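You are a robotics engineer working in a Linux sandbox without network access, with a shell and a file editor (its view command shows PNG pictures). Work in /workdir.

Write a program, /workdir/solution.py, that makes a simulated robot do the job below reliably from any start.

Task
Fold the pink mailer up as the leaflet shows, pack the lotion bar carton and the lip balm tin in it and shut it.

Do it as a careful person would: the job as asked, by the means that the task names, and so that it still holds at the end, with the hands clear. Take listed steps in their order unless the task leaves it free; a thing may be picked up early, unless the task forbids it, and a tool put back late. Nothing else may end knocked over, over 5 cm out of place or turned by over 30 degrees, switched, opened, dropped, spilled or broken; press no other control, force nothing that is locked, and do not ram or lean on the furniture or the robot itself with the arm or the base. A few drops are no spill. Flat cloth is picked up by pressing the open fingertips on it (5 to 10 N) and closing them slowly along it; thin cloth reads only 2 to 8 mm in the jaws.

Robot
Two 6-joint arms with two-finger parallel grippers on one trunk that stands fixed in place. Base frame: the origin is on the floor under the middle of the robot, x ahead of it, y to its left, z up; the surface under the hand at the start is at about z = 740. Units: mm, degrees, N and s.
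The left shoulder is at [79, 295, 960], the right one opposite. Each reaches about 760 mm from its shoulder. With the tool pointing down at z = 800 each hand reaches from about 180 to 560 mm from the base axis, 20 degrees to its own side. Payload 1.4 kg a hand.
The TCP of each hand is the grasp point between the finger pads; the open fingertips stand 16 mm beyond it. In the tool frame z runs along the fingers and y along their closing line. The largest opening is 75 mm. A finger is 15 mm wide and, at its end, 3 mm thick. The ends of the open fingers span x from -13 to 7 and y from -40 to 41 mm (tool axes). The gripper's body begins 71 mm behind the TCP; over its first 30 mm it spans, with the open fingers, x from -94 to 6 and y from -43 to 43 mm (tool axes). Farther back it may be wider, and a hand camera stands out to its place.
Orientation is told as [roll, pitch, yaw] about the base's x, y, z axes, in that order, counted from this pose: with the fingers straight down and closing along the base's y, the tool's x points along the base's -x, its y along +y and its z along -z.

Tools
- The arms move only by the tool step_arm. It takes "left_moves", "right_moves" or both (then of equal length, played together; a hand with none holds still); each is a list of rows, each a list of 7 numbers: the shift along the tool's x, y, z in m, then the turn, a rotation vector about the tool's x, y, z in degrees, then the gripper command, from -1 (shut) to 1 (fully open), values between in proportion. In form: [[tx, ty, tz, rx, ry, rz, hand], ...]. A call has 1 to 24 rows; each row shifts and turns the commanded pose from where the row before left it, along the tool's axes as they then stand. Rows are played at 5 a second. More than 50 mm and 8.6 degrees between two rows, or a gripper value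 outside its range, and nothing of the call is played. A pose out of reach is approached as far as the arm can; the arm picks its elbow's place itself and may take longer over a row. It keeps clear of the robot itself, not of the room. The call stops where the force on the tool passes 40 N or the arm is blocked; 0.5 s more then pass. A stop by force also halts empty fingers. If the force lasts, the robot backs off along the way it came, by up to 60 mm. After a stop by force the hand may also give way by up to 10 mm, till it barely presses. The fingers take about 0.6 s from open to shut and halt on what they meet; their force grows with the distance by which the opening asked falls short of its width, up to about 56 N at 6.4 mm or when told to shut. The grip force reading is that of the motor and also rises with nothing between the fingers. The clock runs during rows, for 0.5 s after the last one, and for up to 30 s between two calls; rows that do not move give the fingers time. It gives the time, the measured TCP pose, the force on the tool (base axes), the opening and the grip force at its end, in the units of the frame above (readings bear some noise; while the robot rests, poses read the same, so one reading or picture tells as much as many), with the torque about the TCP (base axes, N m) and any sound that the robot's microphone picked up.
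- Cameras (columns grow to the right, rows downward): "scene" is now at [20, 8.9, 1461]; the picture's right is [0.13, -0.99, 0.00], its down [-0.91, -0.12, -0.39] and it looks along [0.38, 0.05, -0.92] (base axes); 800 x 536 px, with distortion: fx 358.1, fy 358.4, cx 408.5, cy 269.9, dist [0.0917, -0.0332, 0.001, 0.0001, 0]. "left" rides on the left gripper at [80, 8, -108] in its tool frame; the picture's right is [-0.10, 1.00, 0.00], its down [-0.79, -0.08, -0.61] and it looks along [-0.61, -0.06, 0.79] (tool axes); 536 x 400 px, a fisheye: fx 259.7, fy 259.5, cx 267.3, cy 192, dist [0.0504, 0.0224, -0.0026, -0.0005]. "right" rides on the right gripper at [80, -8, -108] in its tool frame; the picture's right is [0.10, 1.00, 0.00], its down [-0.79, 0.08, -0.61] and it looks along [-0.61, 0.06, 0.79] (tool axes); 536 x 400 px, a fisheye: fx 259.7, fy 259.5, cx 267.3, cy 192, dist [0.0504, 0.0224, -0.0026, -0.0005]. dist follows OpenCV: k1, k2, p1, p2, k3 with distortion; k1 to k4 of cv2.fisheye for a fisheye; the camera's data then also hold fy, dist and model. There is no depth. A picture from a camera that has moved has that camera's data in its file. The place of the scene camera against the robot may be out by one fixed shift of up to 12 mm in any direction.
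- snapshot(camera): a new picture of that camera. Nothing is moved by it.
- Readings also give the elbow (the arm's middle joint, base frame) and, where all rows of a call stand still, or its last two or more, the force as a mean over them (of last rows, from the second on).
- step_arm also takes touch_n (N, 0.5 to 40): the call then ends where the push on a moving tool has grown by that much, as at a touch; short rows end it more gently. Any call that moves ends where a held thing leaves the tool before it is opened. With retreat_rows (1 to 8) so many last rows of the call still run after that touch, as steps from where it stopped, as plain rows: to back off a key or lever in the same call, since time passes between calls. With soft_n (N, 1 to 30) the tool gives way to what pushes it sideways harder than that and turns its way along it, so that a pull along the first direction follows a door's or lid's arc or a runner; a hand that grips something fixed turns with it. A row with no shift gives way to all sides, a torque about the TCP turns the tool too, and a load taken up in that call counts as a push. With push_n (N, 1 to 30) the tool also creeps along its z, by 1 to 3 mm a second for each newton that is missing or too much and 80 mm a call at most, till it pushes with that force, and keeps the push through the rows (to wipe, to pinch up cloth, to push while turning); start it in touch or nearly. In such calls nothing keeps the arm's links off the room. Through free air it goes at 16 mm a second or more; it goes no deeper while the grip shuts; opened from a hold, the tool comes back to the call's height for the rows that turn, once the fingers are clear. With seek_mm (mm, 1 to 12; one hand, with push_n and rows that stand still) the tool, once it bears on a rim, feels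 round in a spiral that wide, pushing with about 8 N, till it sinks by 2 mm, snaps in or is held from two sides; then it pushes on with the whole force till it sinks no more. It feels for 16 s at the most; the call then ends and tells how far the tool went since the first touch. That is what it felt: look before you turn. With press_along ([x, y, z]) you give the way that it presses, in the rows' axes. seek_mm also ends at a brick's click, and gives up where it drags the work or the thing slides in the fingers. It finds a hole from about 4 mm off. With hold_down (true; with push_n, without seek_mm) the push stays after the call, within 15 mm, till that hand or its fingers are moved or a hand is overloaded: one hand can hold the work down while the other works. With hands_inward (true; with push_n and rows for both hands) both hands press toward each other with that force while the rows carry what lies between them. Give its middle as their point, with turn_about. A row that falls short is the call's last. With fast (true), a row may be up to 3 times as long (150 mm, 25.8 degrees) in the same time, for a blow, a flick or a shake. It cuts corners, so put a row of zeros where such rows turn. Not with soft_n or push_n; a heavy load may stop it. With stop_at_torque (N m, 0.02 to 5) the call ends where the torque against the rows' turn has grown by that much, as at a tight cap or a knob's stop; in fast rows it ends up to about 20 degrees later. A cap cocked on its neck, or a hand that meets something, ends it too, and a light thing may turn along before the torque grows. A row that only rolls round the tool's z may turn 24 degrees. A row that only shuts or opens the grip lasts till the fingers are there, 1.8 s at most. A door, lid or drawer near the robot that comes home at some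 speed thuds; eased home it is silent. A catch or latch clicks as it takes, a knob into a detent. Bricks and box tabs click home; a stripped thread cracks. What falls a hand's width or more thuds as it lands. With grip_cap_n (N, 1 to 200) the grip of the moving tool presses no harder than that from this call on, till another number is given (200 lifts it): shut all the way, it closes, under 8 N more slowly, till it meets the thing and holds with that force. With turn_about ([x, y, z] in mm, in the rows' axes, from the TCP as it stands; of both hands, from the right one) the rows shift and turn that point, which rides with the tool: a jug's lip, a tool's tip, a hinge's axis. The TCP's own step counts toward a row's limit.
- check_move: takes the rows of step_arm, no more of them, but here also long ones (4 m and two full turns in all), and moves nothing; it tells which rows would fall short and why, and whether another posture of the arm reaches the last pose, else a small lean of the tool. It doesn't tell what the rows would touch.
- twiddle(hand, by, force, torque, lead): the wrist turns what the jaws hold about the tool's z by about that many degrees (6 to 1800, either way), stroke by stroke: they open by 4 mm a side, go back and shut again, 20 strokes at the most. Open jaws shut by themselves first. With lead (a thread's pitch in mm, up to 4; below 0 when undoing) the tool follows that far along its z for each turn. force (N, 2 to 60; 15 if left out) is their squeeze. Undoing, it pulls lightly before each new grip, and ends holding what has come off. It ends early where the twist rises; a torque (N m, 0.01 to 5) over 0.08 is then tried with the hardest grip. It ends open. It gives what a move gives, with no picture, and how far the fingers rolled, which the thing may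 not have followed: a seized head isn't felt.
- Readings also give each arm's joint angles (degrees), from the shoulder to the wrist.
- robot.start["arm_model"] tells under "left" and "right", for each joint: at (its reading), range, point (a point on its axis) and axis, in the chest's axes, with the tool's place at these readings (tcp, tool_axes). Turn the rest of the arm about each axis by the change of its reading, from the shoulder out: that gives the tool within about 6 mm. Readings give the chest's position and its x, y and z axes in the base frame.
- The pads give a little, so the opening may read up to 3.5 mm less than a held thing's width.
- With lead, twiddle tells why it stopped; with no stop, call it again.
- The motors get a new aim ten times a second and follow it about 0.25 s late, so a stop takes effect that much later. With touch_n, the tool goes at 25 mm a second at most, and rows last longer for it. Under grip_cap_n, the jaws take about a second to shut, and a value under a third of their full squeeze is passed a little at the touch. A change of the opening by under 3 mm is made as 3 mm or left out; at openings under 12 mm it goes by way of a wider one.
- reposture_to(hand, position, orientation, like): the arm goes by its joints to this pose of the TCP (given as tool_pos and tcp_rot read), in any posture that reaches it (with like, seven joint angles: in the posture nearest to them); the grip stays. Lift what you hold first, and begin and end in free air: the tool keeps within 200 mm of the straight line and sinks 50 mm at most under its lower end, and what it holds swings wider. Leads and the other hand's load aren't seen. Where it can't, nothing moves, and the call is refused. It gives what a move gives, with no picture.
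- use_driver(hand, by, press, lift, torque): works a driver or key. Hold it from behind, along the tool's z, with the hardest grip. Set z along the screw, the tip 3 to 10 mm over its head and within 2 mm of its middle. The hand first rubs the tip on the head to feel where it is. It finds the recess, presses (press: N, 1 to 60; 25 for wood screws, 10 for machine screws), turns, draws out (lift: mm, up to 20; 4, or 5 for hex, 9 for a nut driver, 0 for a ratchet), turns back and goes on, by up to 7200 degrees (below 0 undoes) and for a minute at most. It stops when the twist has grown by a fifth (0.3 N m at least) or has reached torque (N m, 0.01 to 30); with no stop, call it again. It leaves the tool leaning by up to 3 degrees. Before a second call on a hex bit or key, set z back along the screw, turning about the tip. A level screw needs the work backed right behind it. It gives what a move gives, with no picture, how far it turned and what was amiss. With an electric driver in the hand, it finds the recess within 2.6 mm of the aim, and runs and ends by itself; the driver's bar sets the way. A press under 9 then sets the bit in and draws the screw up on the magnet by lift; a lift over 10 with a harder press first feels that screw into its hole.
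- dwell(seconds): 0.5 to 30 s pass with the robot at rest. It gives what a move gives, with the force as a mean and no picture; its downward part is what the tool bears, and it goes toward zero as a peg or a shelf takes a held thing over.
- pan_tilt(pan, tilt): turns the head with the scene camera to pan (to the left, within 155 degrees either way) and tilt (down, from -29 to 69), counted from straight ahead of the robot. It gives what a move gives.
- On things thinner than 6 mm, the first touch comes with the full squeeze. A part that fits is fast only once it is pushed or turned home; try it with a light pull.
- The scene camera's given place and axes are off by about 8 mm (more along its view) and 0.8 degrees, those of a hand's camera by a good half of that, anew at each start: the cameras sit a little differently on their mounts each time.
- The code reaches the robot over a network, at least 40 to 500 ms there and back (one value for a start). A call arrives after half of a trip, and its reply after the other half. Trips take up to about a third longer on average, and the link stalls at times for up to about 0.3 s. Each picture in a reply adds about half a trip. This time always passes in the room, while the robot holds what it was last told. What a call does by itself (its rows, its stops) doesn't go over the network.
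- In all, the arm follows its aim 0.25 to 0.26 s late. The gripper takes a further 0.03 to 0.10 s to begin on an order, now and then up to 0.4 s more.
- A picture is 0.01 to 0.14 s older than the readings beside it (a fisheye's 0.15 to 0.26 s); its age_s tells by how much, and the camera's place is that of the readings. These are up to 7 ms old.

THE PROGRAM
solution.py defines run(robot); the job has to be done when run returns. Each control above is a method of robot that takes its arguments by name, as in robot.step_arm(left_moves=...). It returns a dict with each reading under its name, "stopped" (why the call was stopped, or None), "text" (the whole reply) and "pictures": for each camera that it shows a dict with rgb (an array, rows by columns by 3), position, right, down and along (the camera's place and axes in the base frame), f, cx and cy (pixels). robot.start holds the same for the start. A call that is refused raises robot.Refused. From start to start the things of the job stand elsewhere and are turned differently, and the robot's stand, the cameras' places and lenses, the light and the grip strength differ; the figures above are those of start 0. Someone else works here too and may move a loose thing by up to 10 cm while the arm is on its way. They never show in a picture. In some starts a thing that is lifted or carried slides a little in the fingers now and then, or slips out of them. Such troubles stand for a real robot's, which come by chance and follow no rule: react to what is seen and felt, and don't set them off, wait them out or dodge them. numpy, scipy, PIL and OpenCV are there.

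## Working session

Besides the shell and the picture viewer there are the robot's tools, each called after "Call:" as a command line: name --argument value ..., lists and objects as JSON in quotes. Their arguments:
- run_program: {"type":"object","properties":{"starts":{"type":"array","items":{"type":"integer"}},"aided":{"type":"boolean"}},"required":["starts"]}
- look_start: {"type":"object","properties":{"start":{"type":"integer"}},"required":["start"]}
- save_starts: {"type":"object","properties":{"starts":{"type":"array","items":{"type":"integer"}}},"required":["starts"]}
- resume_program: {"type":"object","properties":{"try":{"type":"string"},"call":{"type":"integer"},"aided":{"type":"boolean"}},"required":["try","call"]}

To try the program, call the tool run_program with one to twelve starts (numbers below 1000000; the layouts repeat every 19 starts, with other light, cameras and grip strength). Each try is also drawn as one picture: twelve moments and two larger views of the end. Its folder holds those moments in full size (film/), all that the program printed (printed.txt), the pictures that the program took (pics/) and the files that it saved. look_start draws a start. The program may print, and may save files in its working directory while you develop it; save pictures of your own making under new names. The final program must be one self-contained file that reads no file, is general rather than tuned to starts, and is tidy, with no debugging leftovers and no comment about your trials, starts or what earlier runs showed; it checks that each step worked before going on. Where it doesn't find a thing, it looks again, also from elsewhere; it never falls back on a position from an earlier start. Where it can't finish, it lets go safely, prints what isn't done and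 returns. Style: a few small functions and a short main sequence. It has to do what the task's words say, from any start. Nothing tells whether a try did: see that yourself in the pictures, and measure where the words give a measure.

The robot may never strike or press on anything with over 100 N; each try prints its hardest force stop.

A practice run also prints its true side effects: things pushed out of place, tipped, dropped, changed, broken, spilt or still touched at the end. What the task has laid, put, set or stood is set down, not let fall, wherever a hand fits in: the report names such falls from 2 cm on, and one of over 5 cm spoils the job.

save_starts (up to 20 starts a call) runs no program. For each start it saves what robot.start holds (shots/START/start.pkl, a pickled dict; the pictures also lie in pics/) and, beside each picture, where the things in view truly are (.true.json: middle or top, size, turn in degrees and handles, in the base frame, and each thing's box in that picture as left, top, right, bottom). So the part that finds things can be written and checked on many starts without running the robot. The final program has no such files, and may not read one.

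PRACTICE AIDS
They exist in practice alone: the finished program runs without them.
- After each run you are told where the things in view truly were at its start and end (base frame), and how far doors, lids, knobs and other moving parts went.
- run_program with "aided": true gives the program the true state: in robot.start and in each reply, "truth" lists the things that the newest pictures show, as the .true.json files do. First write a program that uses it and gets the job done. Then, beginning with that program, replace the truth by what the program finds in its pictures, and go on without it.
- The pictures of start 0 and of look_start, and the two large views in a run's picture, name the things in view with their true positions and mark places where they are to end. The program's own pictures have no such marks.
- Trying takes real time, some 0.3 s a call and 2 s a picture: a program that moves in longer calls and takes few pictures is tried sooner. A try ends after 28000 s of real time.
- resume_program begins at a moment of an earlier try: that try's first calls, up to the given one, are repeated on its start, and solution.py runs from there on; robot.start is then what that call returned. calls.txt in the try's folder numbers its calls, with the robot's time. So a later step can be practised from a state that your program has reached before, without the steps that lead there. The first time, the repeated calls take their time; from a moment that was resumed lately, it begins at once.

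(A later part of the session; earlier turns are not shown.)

View /tmp/a.png

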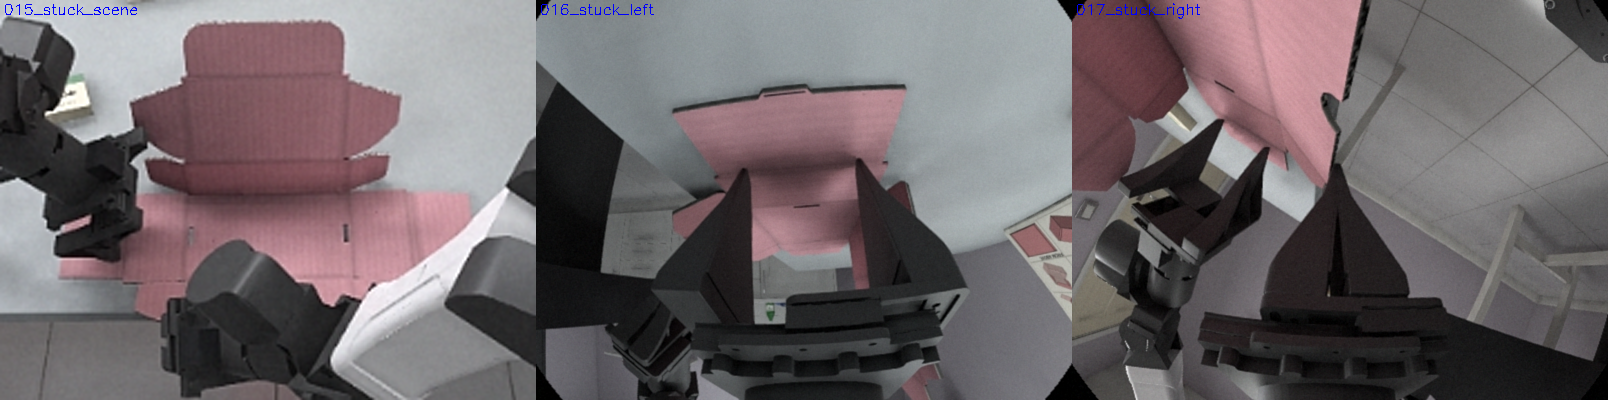

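```bash
cd /workdir; ls; wc -l src/*.py dev/*.py; cat solution.py; cat src/a_geom.py src/b_arm.py
```

```text
dev
pics
runs
shots
solution.py
src
start0
   98 src/a_geom.py
  209 src/b_arm.py
   64 src/c2_box.py
  152 src/c_view.py
   83 src/d_cal.py
   60 src/e_fold.py
  162 src/f_walls.py
  136 src/g_sides.py
   68 src/h_pack.py
  110 src/i_lid.py
  102 src/m_main.py
   34 dev/bot0.py
   30 dev/cal0.py
   27 dev/exp_crease.py
   19 dev/fr0.py
   66 dev/kin.py
  134 dev/lib.py
   17 dev/pall.py
  119 dev/preview.py
   14 dev/sheet.py
    9 dev/state.py
   24 dev/tips0.py
   39 dev/vis0.py
 1776 total
import sys; sys.path.insert(0,'/workdir/dev')
from lib import *
@quiet
def run(robot):
    body,M=fresh(robot); box=Mailer(M)
    for f in STEPS: f(body,box)
import re

import cv2
import numpy as np
from scipy.ndimage import map_coordinates
from scipy.optimize import least_squares
from scipy.spatial.transform import Rotation

inv, norm = np.linalg.inv, np.linalg.norm

# ---------------------------------------------------------------- geometry (mm, degrees)

TABLE = 740.0
SIDE = {"left": 1, "right": -1}
OTHER = {"left": "right", "right": "left"}
DOWN = np.diag([-1.0, 1.0, -1.0])
TIP = np.array([2.0, 0.0, 16.0])  # middle of the fingers' ends in the tool frame
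LIMITS = np.array([[-148, 173], [-88, 118], [2, 175], [-88, 88], [2, 178], [-118, 118.0]])


def rot(x=0.0, y=0.0, z=0.0):
    """Matrix of a rotation vector."""
    return cv2.Rodrigues(np.radians([float(x), float(y), float(z)]))[0]


def rotvec(R):
    return Rotation.from_matrix(R[:3, :3]).as_rotvec(degrees=True)


def pose(p=(0, 0, 0), R=np.eye(3)):
    T = np.eye(4)
    T[:3, :3], T[:3, 3] = R, p
    return T


def twist(x):
    return pose(x[:3], rot(*x[3:6]))


def apply(T, points):
    return np.asarray(points, float) @ T[:3, :3].T + T[:3, 3]


def between(A, B, t):
    turn = rot(*(t * rotvec(inv(A) @ B)))
    return pose(A[:3, 3] * (1 - t) + B[:3, 3] * t, A[:3, :3] @ turn)


def unit(v):
    return v / (norm(v, axis=-1, keepdims=True) + 1e-12)


def sin(a):
    return np.sin(np.radians(a))


def cos(a):
    return np.cos(np.radians(a))


def atan2(y, x):
    return np.degrees(np.arctan2(y, x))


def forward(side, q):
    """TCP pose of the ideal arm."""
    s = SIDE[side]
    yaw = rot(z=-s * q[0])
    pitch = rot(y=q[1] + q[2] + q[3] - 180)
    wrist = (rot(y=q[1]) @ [0, 0, 264] + rot(y=q[1] + q[2] - 90) @ [245, 0, 60]
             + pitch @ [0, 0, -74] + [20, 0, 0])
    R = yaw @ pitch @ rot(x=s * (q[4] - 90)) @ rot(z=s * q[5]) @ DOWN
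    return pose([60, 300 * s, 960] + yaw @ wrist + R @ [44, 0, 166.3], R)


def inverse(side, T):
    """Joint angles of the ideal arm; NaN where the pose is too far away."""
    s = SIDE[side]
    wrist = apply(T, [-44, 0, -166.3]) - [60, 300 * s, 960]
    yaw = atan2(wrist[1], wrist[0])
    R = rot(z=-yaw) @ T[:3, :3] @ DOWN
    pitch, roll = atan2(R[0, 2], R[2, 2]), atan2(-R[1, 2], np.hypot(R[1, 0], R[1, 1]))
    x, _, z = rot(z=-yaw) @ wrist - [20, 0, 0] - rot(y=pitch) @ [0, 0, -74]
    fore = np.hypot(245, 60)
    c = (x * x + z * z - 264 ** 2 - fore ** 2) / (2 * 264 * fore)
    if abs(c) > 1:
        return np.full(6, np.nan)
    bend = np.degrees(np.arccos(c))
    q2 = atan2(x, z) - atan2(fore * sin(bend), 264 + fore * c)
    q3 = bend + atan2(60, 245)
    return np.array([-s * yaw, q2, q3, pitch + 180 - q2 - q3, 90 + s * roll, s * atan2(R[1, 0], R[1, 1])])


def weight_torque(q):
    """Rough torque (N m) that the arm's own weight puts on each joint."""
    wrist = -1.2 * sin(q[1] + q[2] + q[3] - 180)
    elbow = 4.9 * sin(q[1] + q[2] - 13.8) + wrist
    return np.array([0, 8.3 * sin(q[1]) + elbow, elbow, wrist, 0, 0])


# ---------------------------------------------------------------- arms

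class Failed(Exception):
    """A step could not be done."""


class Arm:
    """One arm: what it was told, what it reads, and how its true pose differs from that."""

    STIFFNESS = np.radians([80, 80, 80, 10, 10, 10])  # N m per degree
    # errors: 4 joint offsets, 6 of the base, 6 of the camera's mount, 3 of flex, 2 of backlash, 1 of roll
    USUAL = np.r_[np.zeros(16), 0.05, 0.0, 0.4, 0.18, 0.05, 0]
    SPREAD = np.r_[1, 1, 4, 4, 10, 10, 8, 1, 1, 2, 4, 4, 4, 0.5, 0.5, 0.5, 0.04, 0.05, 0.3, 0.1, 0.05, 3]

    def __init__(self, side, start):
        self.side = side
        self.errors = self.USUAL.copy()
        self.drag = np.ones(6)    # friction of each joint, against the usual
        self.droop = np.zeros(6)  # where each joint rests, against its command
        self.way = np.zeros(6)    # the way each joint last went, -1 to 1
        self.force = np.zeros(6)
        self.opening = 75.0
        self.read(start)
        self.sent = self.reading
        self.mount = inv(self.reading) @ camera_pose(start["pictures"][side])
        self.goal = self.where()

    def read(self, reply):
        R = Rotation.from_euler("xyz", reply[self.side + "_tcp_rot"], degrees=True).as_matrix()
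        self.reading = pose(reply[self.side + "_tool_pos"], R @ DOWN)
        self.q = inverse(self.side, self.reading)
        self.width = reply[self.side + "_grip_width"]

    def base(self, errors):
        foot = pose([60, 300 * SIDE[self.side], 960])
        return foot @ twist(errors[4:10]) @ inv(foot)

    @staticmethod
    def joint_error(errors, q, way):
        return (np.r_[0, errors[:4], 0] + np.r_[0, errors[16:19], 0, 0] * weight_torque(q)
                - np.r_[errors[19:21], 0, 0, 0, 0] * way + np.r_[0, 0, 0, 0, 0, errors[21]])

    def true_tool(self, q, way, errors):
        return self.base(errors) @ forward(self.side, q + self.joint_error(errors, q, way))

    def loaded_way(self):
        return np.tanh(5 * (inverse(self.side, self.sent) - self.q))

    def where(self):
        """True pose of the fingers' ends."""
        lag = inverse(self.side, self.sent) + self.droop - self.q
        friction = self.drag * self.usual_friction(self.q)
        flex = 0.085 * (lag - np.clip(lag, -friction, friction))
        return self.true_tool(self.q - flex, self.loaded_way(), self.errors) @ pose(TIP)

    def camera(self):
        return self.where() @ pose(-TIP) @ self.mount @ twist(self.errors[10:16])

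    def joints_for(self, tip):
        """Readings at which the fingers' ends are truly at this pose, backlash aside."""
        q = inverse(self.side, inv(self.base(self.errors)) @ tip @ pose(-TIP))
        return q - self.joint_error(self.errors, q, np.zeros(6))

    def ease(self, tip):
        """How far the joints are from their ends at this pose."""
        q = self.joints_for(tip)
        return np.nan_to_num(np.r_[q - LIMITS[:, 0], LIMITS[:, 1] - q, q[2] - 18].min(), nan=-90)

    def lag(self):
        """From where the fingers' ends are to where they should be."""
        return (self.goal - self.where())[:3, 3]

    @staticmethod
    def usual_friction(q):
        return np.array([0.27, 0.15, 0.25, 0.55, 0.7, 0.52]) + [0, 0.125, 0.13, 0.35, 0, 0] * abs(weight_torque(q))

    def give(self, q, force):
        """Joint offsets that make the soft joints press with this force and torque at the fingers' ends."""
        if not np.any(force):
            return np.zeros(6)
        here = forward(self.side, q) @ pose(TIP)
        moved = [forward(self.side, q + d) @ pose(TIP) for d in np.eye(6) * 0.1]
        levers = np.array([np.r_[(T - here)[:3, 3], np.radians(rotvec(T @ inv(here)))] for T in moved])
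        return levers @ force / np.radians(100) / self.STIFFNESS

    def row(self, tip, force, opening, trim=0):
        """The row that takes the fingers' ends to a true pose, friction allowed for."""
        q = self.joints_for(tip)
        if self.ease(tip) < 0:
            raise Failed("a pose is out of the %s arm's reach" % self.side)
        self.way = np.clip(self.way + (q - self.joints_for(self.goal)) / 0.12, -1, 1)
        lead = 0.92 * self.drag * self.usual_friction(q) + np.r_[self.errors[19:21], 0, 0, 0, 0]
        aim = q + lead * self.way - self.droop + self.give(q, force) + trim
        self.goal, self.force, self.opening = tip, force, opening
        return forward(self.side, np.clip(aim, LIMITS[:, 0] + 0.5, LIMITS[:, 1] - 0.5))


class Body:
    """Both arms and the cameras."""

    def __init__(self, robot):
        self.robot = robot
        self.arms = {side: Arm(side, robot.start) for side in SIDE}
        self.head = np.eye(4)  # error of the scene camera's given pose
        self.sounds = ""

    def __getitem__(self, side):
        return self.arms[side]

    def take(self, reply):
        for arm in self.arms.values():
            arm.read(reply)
        self.reply = reply
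        self.sounds += " ".join(line for line in reply["text"].splitlines() if "click" in line)

    def reposture(self, side, tool):
        """Go to a TCP pose by the joints; afterwards the commanded pose is known exactly."""
        angles = Rotation.from_matrix(tool[:3, :3] @ DOWN).as_euler("xyz", degrees=True)
        self.take(self.robot.reposture_to(hand=side, position=tool[:3, 3].tolist(), orientation=angles.tolist()))
        arm = self[side]
        arm.sent, arm.force = tool, np.zeros(6)
        arm.way, arm.goal = arm.loaded_way(), arm.where()

    def play(self, aims, **options):
        """Send commanded poses: a list of {side: (pose, opening)}."""
        while aims:
            rows, owners = {side: [] for side in aims[0]}, []
            while len(owners) < 24 and sum(owners) < len(aims):
                aim = aims[sum(owners)]
                steps = {side: inv(self[side].sent) @ T for side, (T, _) in aim.items()}
                parts = 1 + int(max(max(norm(D[:3, 3]) / 48, norm(rotvec(D)) / 8.3) for D in steps.values()))
                for side, whole in steps.items():
                    D = between(np.eye(4), whole, 1 / parts)
                    rows[side].append(np.r_[D[:3, 3] / 1000, rotvec(D), min(aim[side][1] / 37.5 - 1, 1)].tolist())
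                    self[side].sent = self[side].sent @ D
                owners.append(parts == 1)
            self.take(self.robot.step_arm(**{side + "_moves": r for side, r in rows.items()}, **options))
            stop = self.reply["stopped"] or ("a row fell short" if "short" in self.reply["text"] else None)
            if stop:
                log("  STOP", stop)  # DEV
                aims = [{**{side: (arm.sent, arm.opening) for side, arm in self.arms.items()}, **aim} for aim in aims]
                for arm in self.arms.values():
                    arm.sent = arm.reading
                if "left the tool" not in stop:
                    for arm in self.arms.values():
                        arm.goal, arm.force = arm.where(), np.zeros(6)
                    raise Failed("a move ended early: %s" % stop)
                owners = owners[:int(re.search(r"row (\d+)", stop)[1]) - 1]
            aims = aims[sum(owners):]

    def move(self, speed=25, rest=1, **paths):
        """Lead the hands through their lists of waypoints together, at so many mm a row."""
        paths = {side: p if isinstance(p, list) else [p] for side, p in paths.items()}
        aims = []
        for k in range(max(map(len, paths.values()))):
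            legs = {}
            for side, path in paths.items():
                arm, to = self[side], path[min(k, len(path) - 1)]
                legs[side] = Way(arm.goal, arm.opening, arm.force), to
            count = int(np.ceil(max(a.rows_to(b, speed) for a, b in legs.values())))
            for t in np.arange(1, count + 1) / count:
                points = {side: a.toward(b, t) for side, (a, b) in legs.items()}
                aims.append({side: (self[side].row(p.tip, p.force, p.opening), p.opening) for side, p in points.items()})
        self.play(aims + aims[-1:] * rest)

    def cap_grip(self, side, force):
        """Set the most force that a hand squeezes with."""
        self.play([{side: (self[side].sent, self[side].opening)}], grip_cap_n=force)

    def settle(self, *sides, within=0.7, tries=4):
        """Work off what friction leaves between the goal and the readings (in free air)."""
        trims = {side: np.zeros(6) for side in sides}
        for _ in range(tries):
            aim = {}
            for side in sides:
                arm = self[side]
                if norm((arm.where() - arm.goal)[:3, 3]) > within:
                    miss = arm.joints_for(arm.goal) - arm.joints_for(arm.where())
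                    off = abs(miss) > [0.05, 0.05, 0.06, 0.1, 0.12, 0.3]
                    back = off & (miss * arm.way <= 0)
                    trims[side] = np.where(back, 0, trims[side] + off * (abs(arm.way) == 1) * np.clip(miss, -1, 1))
                    arm.way = np.where(off, np.sign(miss), arm.way)
                    aim[side] = arm.row(arm.goal, arm.force, arm.opening, trims[side]), arm.opening
            if not aim:
                return
            self.play([aim] * 2)

    def look(self, camera):
        data = self.robot.snapshot(camera=camera)["pictures"][camera]
        return View(data, camera_pose(data) @ self.head if camera == "scene" else self[camera].camera())


class Way:
    """A waypoint: true pose of the fingers' ends, their opening, and the force (N, then N mm) that they press with."""

    def __init__(self, tip, opening=None, force=(0, 0, 0)):
        self.tip, self.opening, self.force = tip, opening, np.r_[force, np.zeros(6 - len(force))]

    def rows_to(self, other, speed):
        D = inv(self.tip) @ other.tip
        gap = 0 if other.opening is None else abs(other.opening - self.opening)
        return max(1, norm(D[:3, 3]) / speed, norm(rotvec(D)) / min(7, 1 + speed / 2),
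                   norm((other.force - self.force)[:3]) / 3, gap / 25)

    def toward(self, other, t):
        opening = self.opening if other.opening is None else self.opening + t * (other.opening - self.opening)
        return Way(between(self.tip, other.tip, t), opening, self.force + t * (other.force - self.force))
```

```bash
cd /workdir; cat src/c2_box.py src/c_view.py src/d_cal.py
```

```text
# ---------------------------------------------------------------- the mailer

def both_halves(half):
    return half + [(x, -y) for x, y in half[::-1]]


# The flat blank: x runs from the front wall to the lid, y to the left, from the middle of the base.
# For each panel: the one it hangs on, a point of the crease, and its outline.
PANELS = {
    "base": (None, (0, 0), both_halves([(51.6, 88.4), (-51.6, 88.4)])),
    "front": ("base", (-51.6, 0), both_halves([(-51.6, 85), (-112, 85), (-112, 11), (-104, 8), (-101, 2)])),
    "back": ("base", (51.6, 0), both_halves([(112.7, 85), (51.6, 85)])),
    "lid": ("back", (112.7, 0), both_halves([(212, 77), (112.7, 77)])),
    "tuck": ("lid", (212, 0), both_halves([(268, 53), (265.3, 63), (258, 70.3), (248, 73), (212, 73)]))}
for name, parent, crease, outline in [
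        ("front ear", "front", 85, [(-55, 85), (-60, 133.5), (-94.5, 133.5), (-109, 109), (-111, 85)]),
        ("back ear", "back", 85, [(111, 85), (109, 109), (94.5, 133.5), (60, 133.5), (55, 85)]),
        ("outer", "base", 88.4, [(53.5, 88.4), (53.5, 149.3), (-53.5, 149.3), (-53.5, 88.4)]),
        ("top", "%s outer", 149.3, [(50, 149.3), (49.5, 156.2), (-49.5, 156.2), (-50, 149.3)]),
        ("inner", "%s top", 156.2, [(49.5, 156.2), (46.5, 215.5), (-46.5, 215.5), (-49.5, 156.2)]),
        ("wing", "lid", 77, [(207, 77), (186.5, 130.5), (157, 130.5), (138, 116.5), (118.5, 92), (114, 77)])]:
    for side, s in SIDE.items():
        PANELS[side + " " + name] = parent.replace("%s", side), (0, s * crease), [(x, s * y) for x, y in outline][::s]


WORK = pose([425, 0, TABLE])  # where both arms reach all round the mailer


def mirrored(side, T):
    """A pose that is given for the left hand, for either hand."""
    flip = np.diag([1, SIDE[side], 1, 1])
    return flip @ T @ flip


class Mailer:
    """Where the mailer's base lies and how far each crease is folded."""

    def __init__(self, place, angles=None):
        self.place, self.angles = place, dict(angles or dict.fromkeys(PANELS, 0.0))

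    def bent(self, angles, place=None):
        return Mailer(self.place if place is None else place, {**self.angles, **angles})

    def frame(self, panel):
        """Takes a panel's points from the middle plane of the flat blank into the room."""
        parent, crease, _ = PANELS[panel]
        if parent is None:
            return self.place @ pose([0, 0, 1.5])
        point = np.r_[crease, 0]
        turn = rot(*self.angles[panel] * unit(np.cross(point, [0, 0, 1])))
        return self.frame(parent) @ pose(point - turn @ point, turn)

    def way(self, side, panel, point, R, opening=None, force=(0, 0, 0)):
        """A waypoint against a panel, given as for the left hand; the force is in the base's axes."""
        push = self.place[:3, :3] @ (np.array(force) * [1, SIDE[side], 1])
        return Way(self.frame(panel) @ mirrored(side, pose(point, R)), opening, push)

    def touch(self, side, panel, point, R, opening, force=(0, 0, 0)):
        """Like way, but the hand's axes are in those of the base, and the point is for one finger's end."""
        way = self.way(side, "base", -R[:, 1] * (opening / 2 + 1.5 * np.sign(opening)), R, abs(opening), force)
        way.tip[:3, 3] += apply(self.frame(panel), np.array(point) * [1, SIDE[side], 1]) - self.frame("base")[:3, 3]
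        return way


# ---------------------------------------------------------------- pictures

def camera_pose(data):
    axes = np.array([data["right"], data["down"], data["along"]]).T
    return pose(data["position"], Rotation.from_matrix(axes).as_matrix())


class View:
    """A picture with its lens and the pose of its camera."""

    def __init__(self, data, camera):
        self.data, self.camera = data, camera
        self.rgb = cv2.GaussianBlur(np.asarray(data["rgb"], np.float32), (0, 0), 0.8)
        self.pink = (self.rgb[..., 0] - self.rgb[..., 1]) / (self.rgb[..., 0] + 25)
        self.light = self.rgb.max(-1)

    def project(self, points, camera=None):
        x, y, z = np.moveaxis(apply(inv(self.camera if camera is None else camera), points), -1, 0)
        k = self.data["dist"]
        if self.data["model"] == "fisheye":
            r = np.hypot(x, y) + 1e-9
            t = np.arctan2(r, z)
            s = t * np.polyval([k[3], k[2], k[1], k[0], 1], np.minimum(t * t, 2.6)) / r
            a, b = x * s, y * s
        else:
            x, y = x / z, y / z
            r2 = x * x + y * y
            s = np.polyval([k[4], k[1], k[0], 1], np.minimum(r2, 2.5))
            a = x * s + 2 * k[2] * x * y + k[3] * (r2 + 2 * x * x)
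            b = y * s + 2 * k[3] * x * y + k[2] * (r2 + 2 * y * y)
        return np.stack([self.data["f"] * a + self.data["cx"], self.data["fy"] * b + self.data["cy"]], -1)


def sample(image, pixels):
    return map_coordinates(image, [pixels[..., 1], pixels[..., 0]], order=1, cval=np.nan)


# Half of the flat blank's outline. x runs from the front wall to the lid, y to the left.
OUTLINE = [
    [(268, 0), (268, 53), (266.5, 60.7), (262.1, 67.1), (255.7, 71.5), (248, 73), (214, 73)],
    [(206.5, 79), (186.5, 130.5), (157, 130.5), (147, 124), (138, 116.5), (126.5, 104), (118.5, 92), (115, 82)],
    [(111, 87), (109, 109), (94.5, 133.5), (60, 133.5)], [(53.5, 137), (53.5, 148)],
    [(49.5, 152), (46.5, 215.5), (12, 215.5)], [(-12, 215.5), (-46.5, 215.5), (-49.5, 152)],
    [(-53.5, 148), (-53.5, 137)], [(-60, 133.5), (-94.5, 133.5), (-109, 109), (-111, 87)],
    [(-112, 84), (-112, 13)]]


def outline_points():
    """Points along the flat blank's edge and their outward normals."""
    points, normals = [], []
    for line in map(np.array, OUTLINE):
        for a, b in zip(line, line[1:]):
            count, along = max(1, int(norm(b - a) / 5)), unit(b - a)
            for t in (np.arange(count) + 0.5) / count:
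                for s in (1, -1):
                    points.append([*(a + t * (b - a)) * [1, s], 2.5])
                    normals.append([along[1], -s * along[0], 0])
    return np.array(points), np.array(normals)


def outline_edges(view, blank, reach):
    """Where the picture shows the flat blank's edge: model points, their pixels, the edge's normals there."""
    points, normals = outline_points()
    at, out, along = (view.project(apply(blank, points + d)) for d in (0, normals, np.cross([0, 0, 1], normals)))
    across = unit((along - at)[:, ::-1] * [1, -1])
    across *= np.sign((across * (out - at)).sum(1))[:, None]
    steps = np.arange(-reach - 3, reach + 3.1, 0.5)
    lines = at[:, None] + across[:, None] * steps[:, None]
    pink, light = sample(view.pink, lines), np.nan_to_num(sample(view.light, lines))
    clear = np.minimum(light[:, :-12], light[:, 12:]) > 0.4 * np.percentile(light, 85)
    drop = np.nan_to_num((pink[:, 3:-9] - pink[:, 9:-3]) * clear)
    near = abs(np.arange(drop.shape[1]) - drop.argmax(1)[:, None]) < 6
    weights = np.maximum(drop - 0.5 * drop.max(1)[:, None], 0) * near
    shift = weights @ steps[6:-6] / (weights.sum(1) + 1e-9)
    seen = drop.max(1) > 0.035
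    return apply(blank, points[seen]), (at + across * shift[:, None])[seen], across[seen]


def edge_misses(view, edges, camera):
    points, pixels, across = edges
    return ((view.project(points, camera) - pixels) * across).sum(1)


def lock_on_blank(view, blank, reaches=(40, 25, 15, 8, 4, 3)):
    """Correct the view's camera pose by the flat blank's outline; gives the edges, or None if they don't fit."""
    for reach in reaches:
        edges = outline_edges(view, blank, reach)
        fit = least_squares(lambda x: np.r_[edge_misses(view, edges, view.camera @ twist(x)), 0.05 * x],
                            np.zeros(6), loss="cauchy", f_scale=reach / 5)
        view.camera = view.camera @ twist(fit.x)
    return edges if (abs(fit.fun[:-6]) < 0.7).sum() > max(50, 0.6 * len(edges[0])) else None


def top_view(view, height, x=(130, 800), y=(-560, 560), step=2.0):
    """The picture as a map of the level plane at this height, and the place of each of its cells."""
    grid = np.stack(np.meshgrid(np.arange(*x, step), np.arange(*y, step), [height], indexing="ij"), -1)[:, :, 0]
    pixels = view.project(grid).astype(np.float32)
    return cv2.remap(view.rgb, pixels[..., 0], pixels[..., 1], cv2.INTER_LINEAR), grid


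def find_blank(view):
    """Pose of the flat blank in a scene picture, or None."""
    image, grid = top_view(view, TABLE + 3, x=(-120, 900), y=(-600, 600), step=4.0)
    pink = np.clip((image[..., 0] - image[..., 1]) / (image[..., 0] + 25), 0, 0.25)
    half = np.concatenate(OUTLINE)
    shape = np.r_[half, half[::-1] * [1, -1]]
    best = 0.5, None
    for yaw in range(-180, 180, 3):
        stencil = np.zeros((141, 141), np.float32)
        corners = shape @ rot(z=yaw)[:2, :2].T / 4 + 70
        cv2.fillPoly(stencil, [np.round(corners[:, ::-1] * 16).astype(np.int32)], 1, shift=4)
        _, score, _, (col, row) = cv2.minMaxLoc(cv2.matchTemplate(pink, stencil, cv2.TM_CCOEFF_NORMED))
        if score > best[0]:
            best = score, pose([*grid[row + 70, col + 70, :2], TABLE], rot(z=yaw))
    blank = best[1]
    if blank is None:
        return None
    for reach in (8, 4, 3):
        points, pixels, across = outline_edges(view, blank, reach)
        local = apply(inv(blank), points)
        fit = least_squares(lambda x: edge_misses(view, (apply(blank @ slide(x), local), pixels, across), None),
                            np.zeros(3), loss="cauchy", f_scale=reach / 3)
        blank = blank @ slide(fit.x)
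    return blank


def slide(x):
    """A shift and a turn on the table."""
    return pose([x[0], x[1], 0], rot(z=x[2]))


FINGER_ENDS = np.array([[6.5, -38.4, 16], [6.5, 38.4, 16]])


def finger_end_pixels(views, mount):
    """Where a hand's camera shows the ends of its open fingers."""
    image = np.percentile([v.rgb[..., 0] for v in views], 70, axis=0)
    found = []
    for end in FINGER_ENDS:
        at, behind = views[0].project([end, end - [4, 0, 20]], mount)
        along = unit(at - behind)
        across = along[::-1] * [-1, 1]
        a, b = np.meshgrid(np.arange(-45, 35, 0.25), np.arange(-35, 35, 0.25), indexing="ij")
        patch = sample(image, at + a[..., None] * along + b[..., None] * across)
        dark = patch < np.percentile(patch, [2, 65]).mean()
        labels = cv2.connectedComponents(dark.astype(np.uint8))[1]
        finger = labels == np.bincount(labels[0][dark[0]]).argmax()
        top = a[finger & (finger.sum(1) >= 8)[:, None]].max()
        found.append(at + top * along + b[finger & (a > top - 5)].mean() * across)
    return np.array(found)


# ---------------------------------------------------------------- getting ready

def parked(side):
    return pose([300, 400 * SIDE[side], 930], DOWN)


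def hand(heading=0.0, lean=0.0, roll=0.0):
    """Tool axes: the fingers lean from straight down toward the heading and are rolled about themselves."""
    return rot(z=heading) @ rot(y=-lean) @ rot(z=roll) @ DOWN


def locate_blank(body):
    """Find the flat blank with the scene camera, and correct that camera by it."""
    for pan, tilt in ((0, 62), (0, 50), (20, 60), (-20, 60)):
        body.take(body.robot.pan_tilt(pan=pan, tilt=tilt))
        view = body.look("scene")
        blank = find_blank(view)
        given = view.camera
        if blank is not None and lock_on_blank(view, blank, (6, 4, 3)):
            body.head = body.head @ inv(given) @ view.camera
            return blank
    raise Failed("the flat mailer was not found")


# Poses that take the left hand through its working postures: fingertips' place and height, heading, lean, roll.
SURVEY = [((420, 160, 130), -40, 10, 0), ((440, 180, 70), -80, 35, -10), ((400, 140, 60), -90, 40, 60),
          ((470, 90, 70), -90, 25, 85), ((430, 100, 110), -50, 0, 50), ((450, 0, 70), 20, 20, -30),
          ((400, -40, 90), -45, 25, -25), ((360, 10, 60), -60, 0, -50), ((350, 70, 70), -20, 30, -65),
          ((410, 50, 120), -75, 15, 0), ((480, 120, 60), -30, 20, 20), ((420, 90, 60), -130, 20, 80)]


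def survey(body, side):
    """Pictures from a hand's camera, each with the arm's joint angles and the way that they went."""
    arm, shots, rests = body[side], [], []
    for (x, y, z), *axes in SURVEY:
        body.move(**{side: Way(mirrored(side, pose([x, y, TABLE + z], hand(*axes))), 75)}, speed=35, rest=3)
        rests.append((arm.q - inverse(side, arm.sent), arm.way * arm.usual_friction(arm.q), abs(arm.way) == 1))
        shots.append((body.look(side), arm.q, arm.loaded_way()))
    body.move(**{side: Way(parked(side))}, speed=40, rest=0)
    lag, friction, valid = map(np.array, zip(*rests))
    for j in range(6):
        def misses(x):
            return np.r_[((x[0] - x[1] * friction[:, j] - lag[:, j]) * valid[:, j]), 0.5 * x[0], 0.3 * (x[1] - 1)]
        arm.droop[j], arm.drag[j] = least_squares(misses, [0, 1], loss="soft_l1", f_scale=0.15).x
    return shots


def calibrate(arm, shots, blank):
    """Learn an arm's errors from its camera's views of the flat blank."""
    ends = finger_end_pixels([view for view, _, _ in shots], arm.mount)
    for reaches in ((40, 25, 15, 8, 4, 3), (12, 6, 4, 3)):
        good = []
        for view, q, way in shots:
            view.camera = arm.true_tool(q, way, arm.errors) @ arm.mount @ twist(arm.errors[10:16])
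            edges = lock_on_blank(view, blank, reaches)
            if edges:
                good.append((view, [part[abs(edge_misses(view, edges, None)) < 1] for part in edges], q, way))
        while len(good) >= 4:
            errors, misfits = fit_errors(arm, good, ends)
            log(arm.side, np.round(misfits * 100).astype(int))  # DEV
            if misfits.max() < 1.2:
                arm.errors = errors
                break
            good.pop(misfits.argmax())
    if len(good) < 6:
        raise Failed("the %s hand's camera did not see the mailer well enough" % arm.side)
    log(arm.side, arm.errors, arm.droop, arm.drag)  # DEV
    arm.goal = arm.where()


def fit_errors(arm, shots, ends):
    """The errors that fit the views best, and by how many pixels each view is then off."""
    def view_misses(errors):
        mount = arm.mount @ twist(errors[10:16])
        return [edge_misses(view, edges, arm.true_tool(q, way, errors) @ mount) for view, edges, q, way in shots]

    def misses(errors):
        fingers = shots[0][0].project(FINGER_ENDS, arm.mount @ twist(errors[10:16])) - ends
        return np.r_[0.35 * np.concatenate(view_misses(errors)), (errors - arm.USUAL) / arm.SPREAD, 3 * fingers.ravel()]
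    errors = least_squares(misses, arm.errors, x_scale=arm.SPREAD, max_nfev=12).x
    return errors, np.array([np.median(abs(part)) for part in view_misses(errors)])
```

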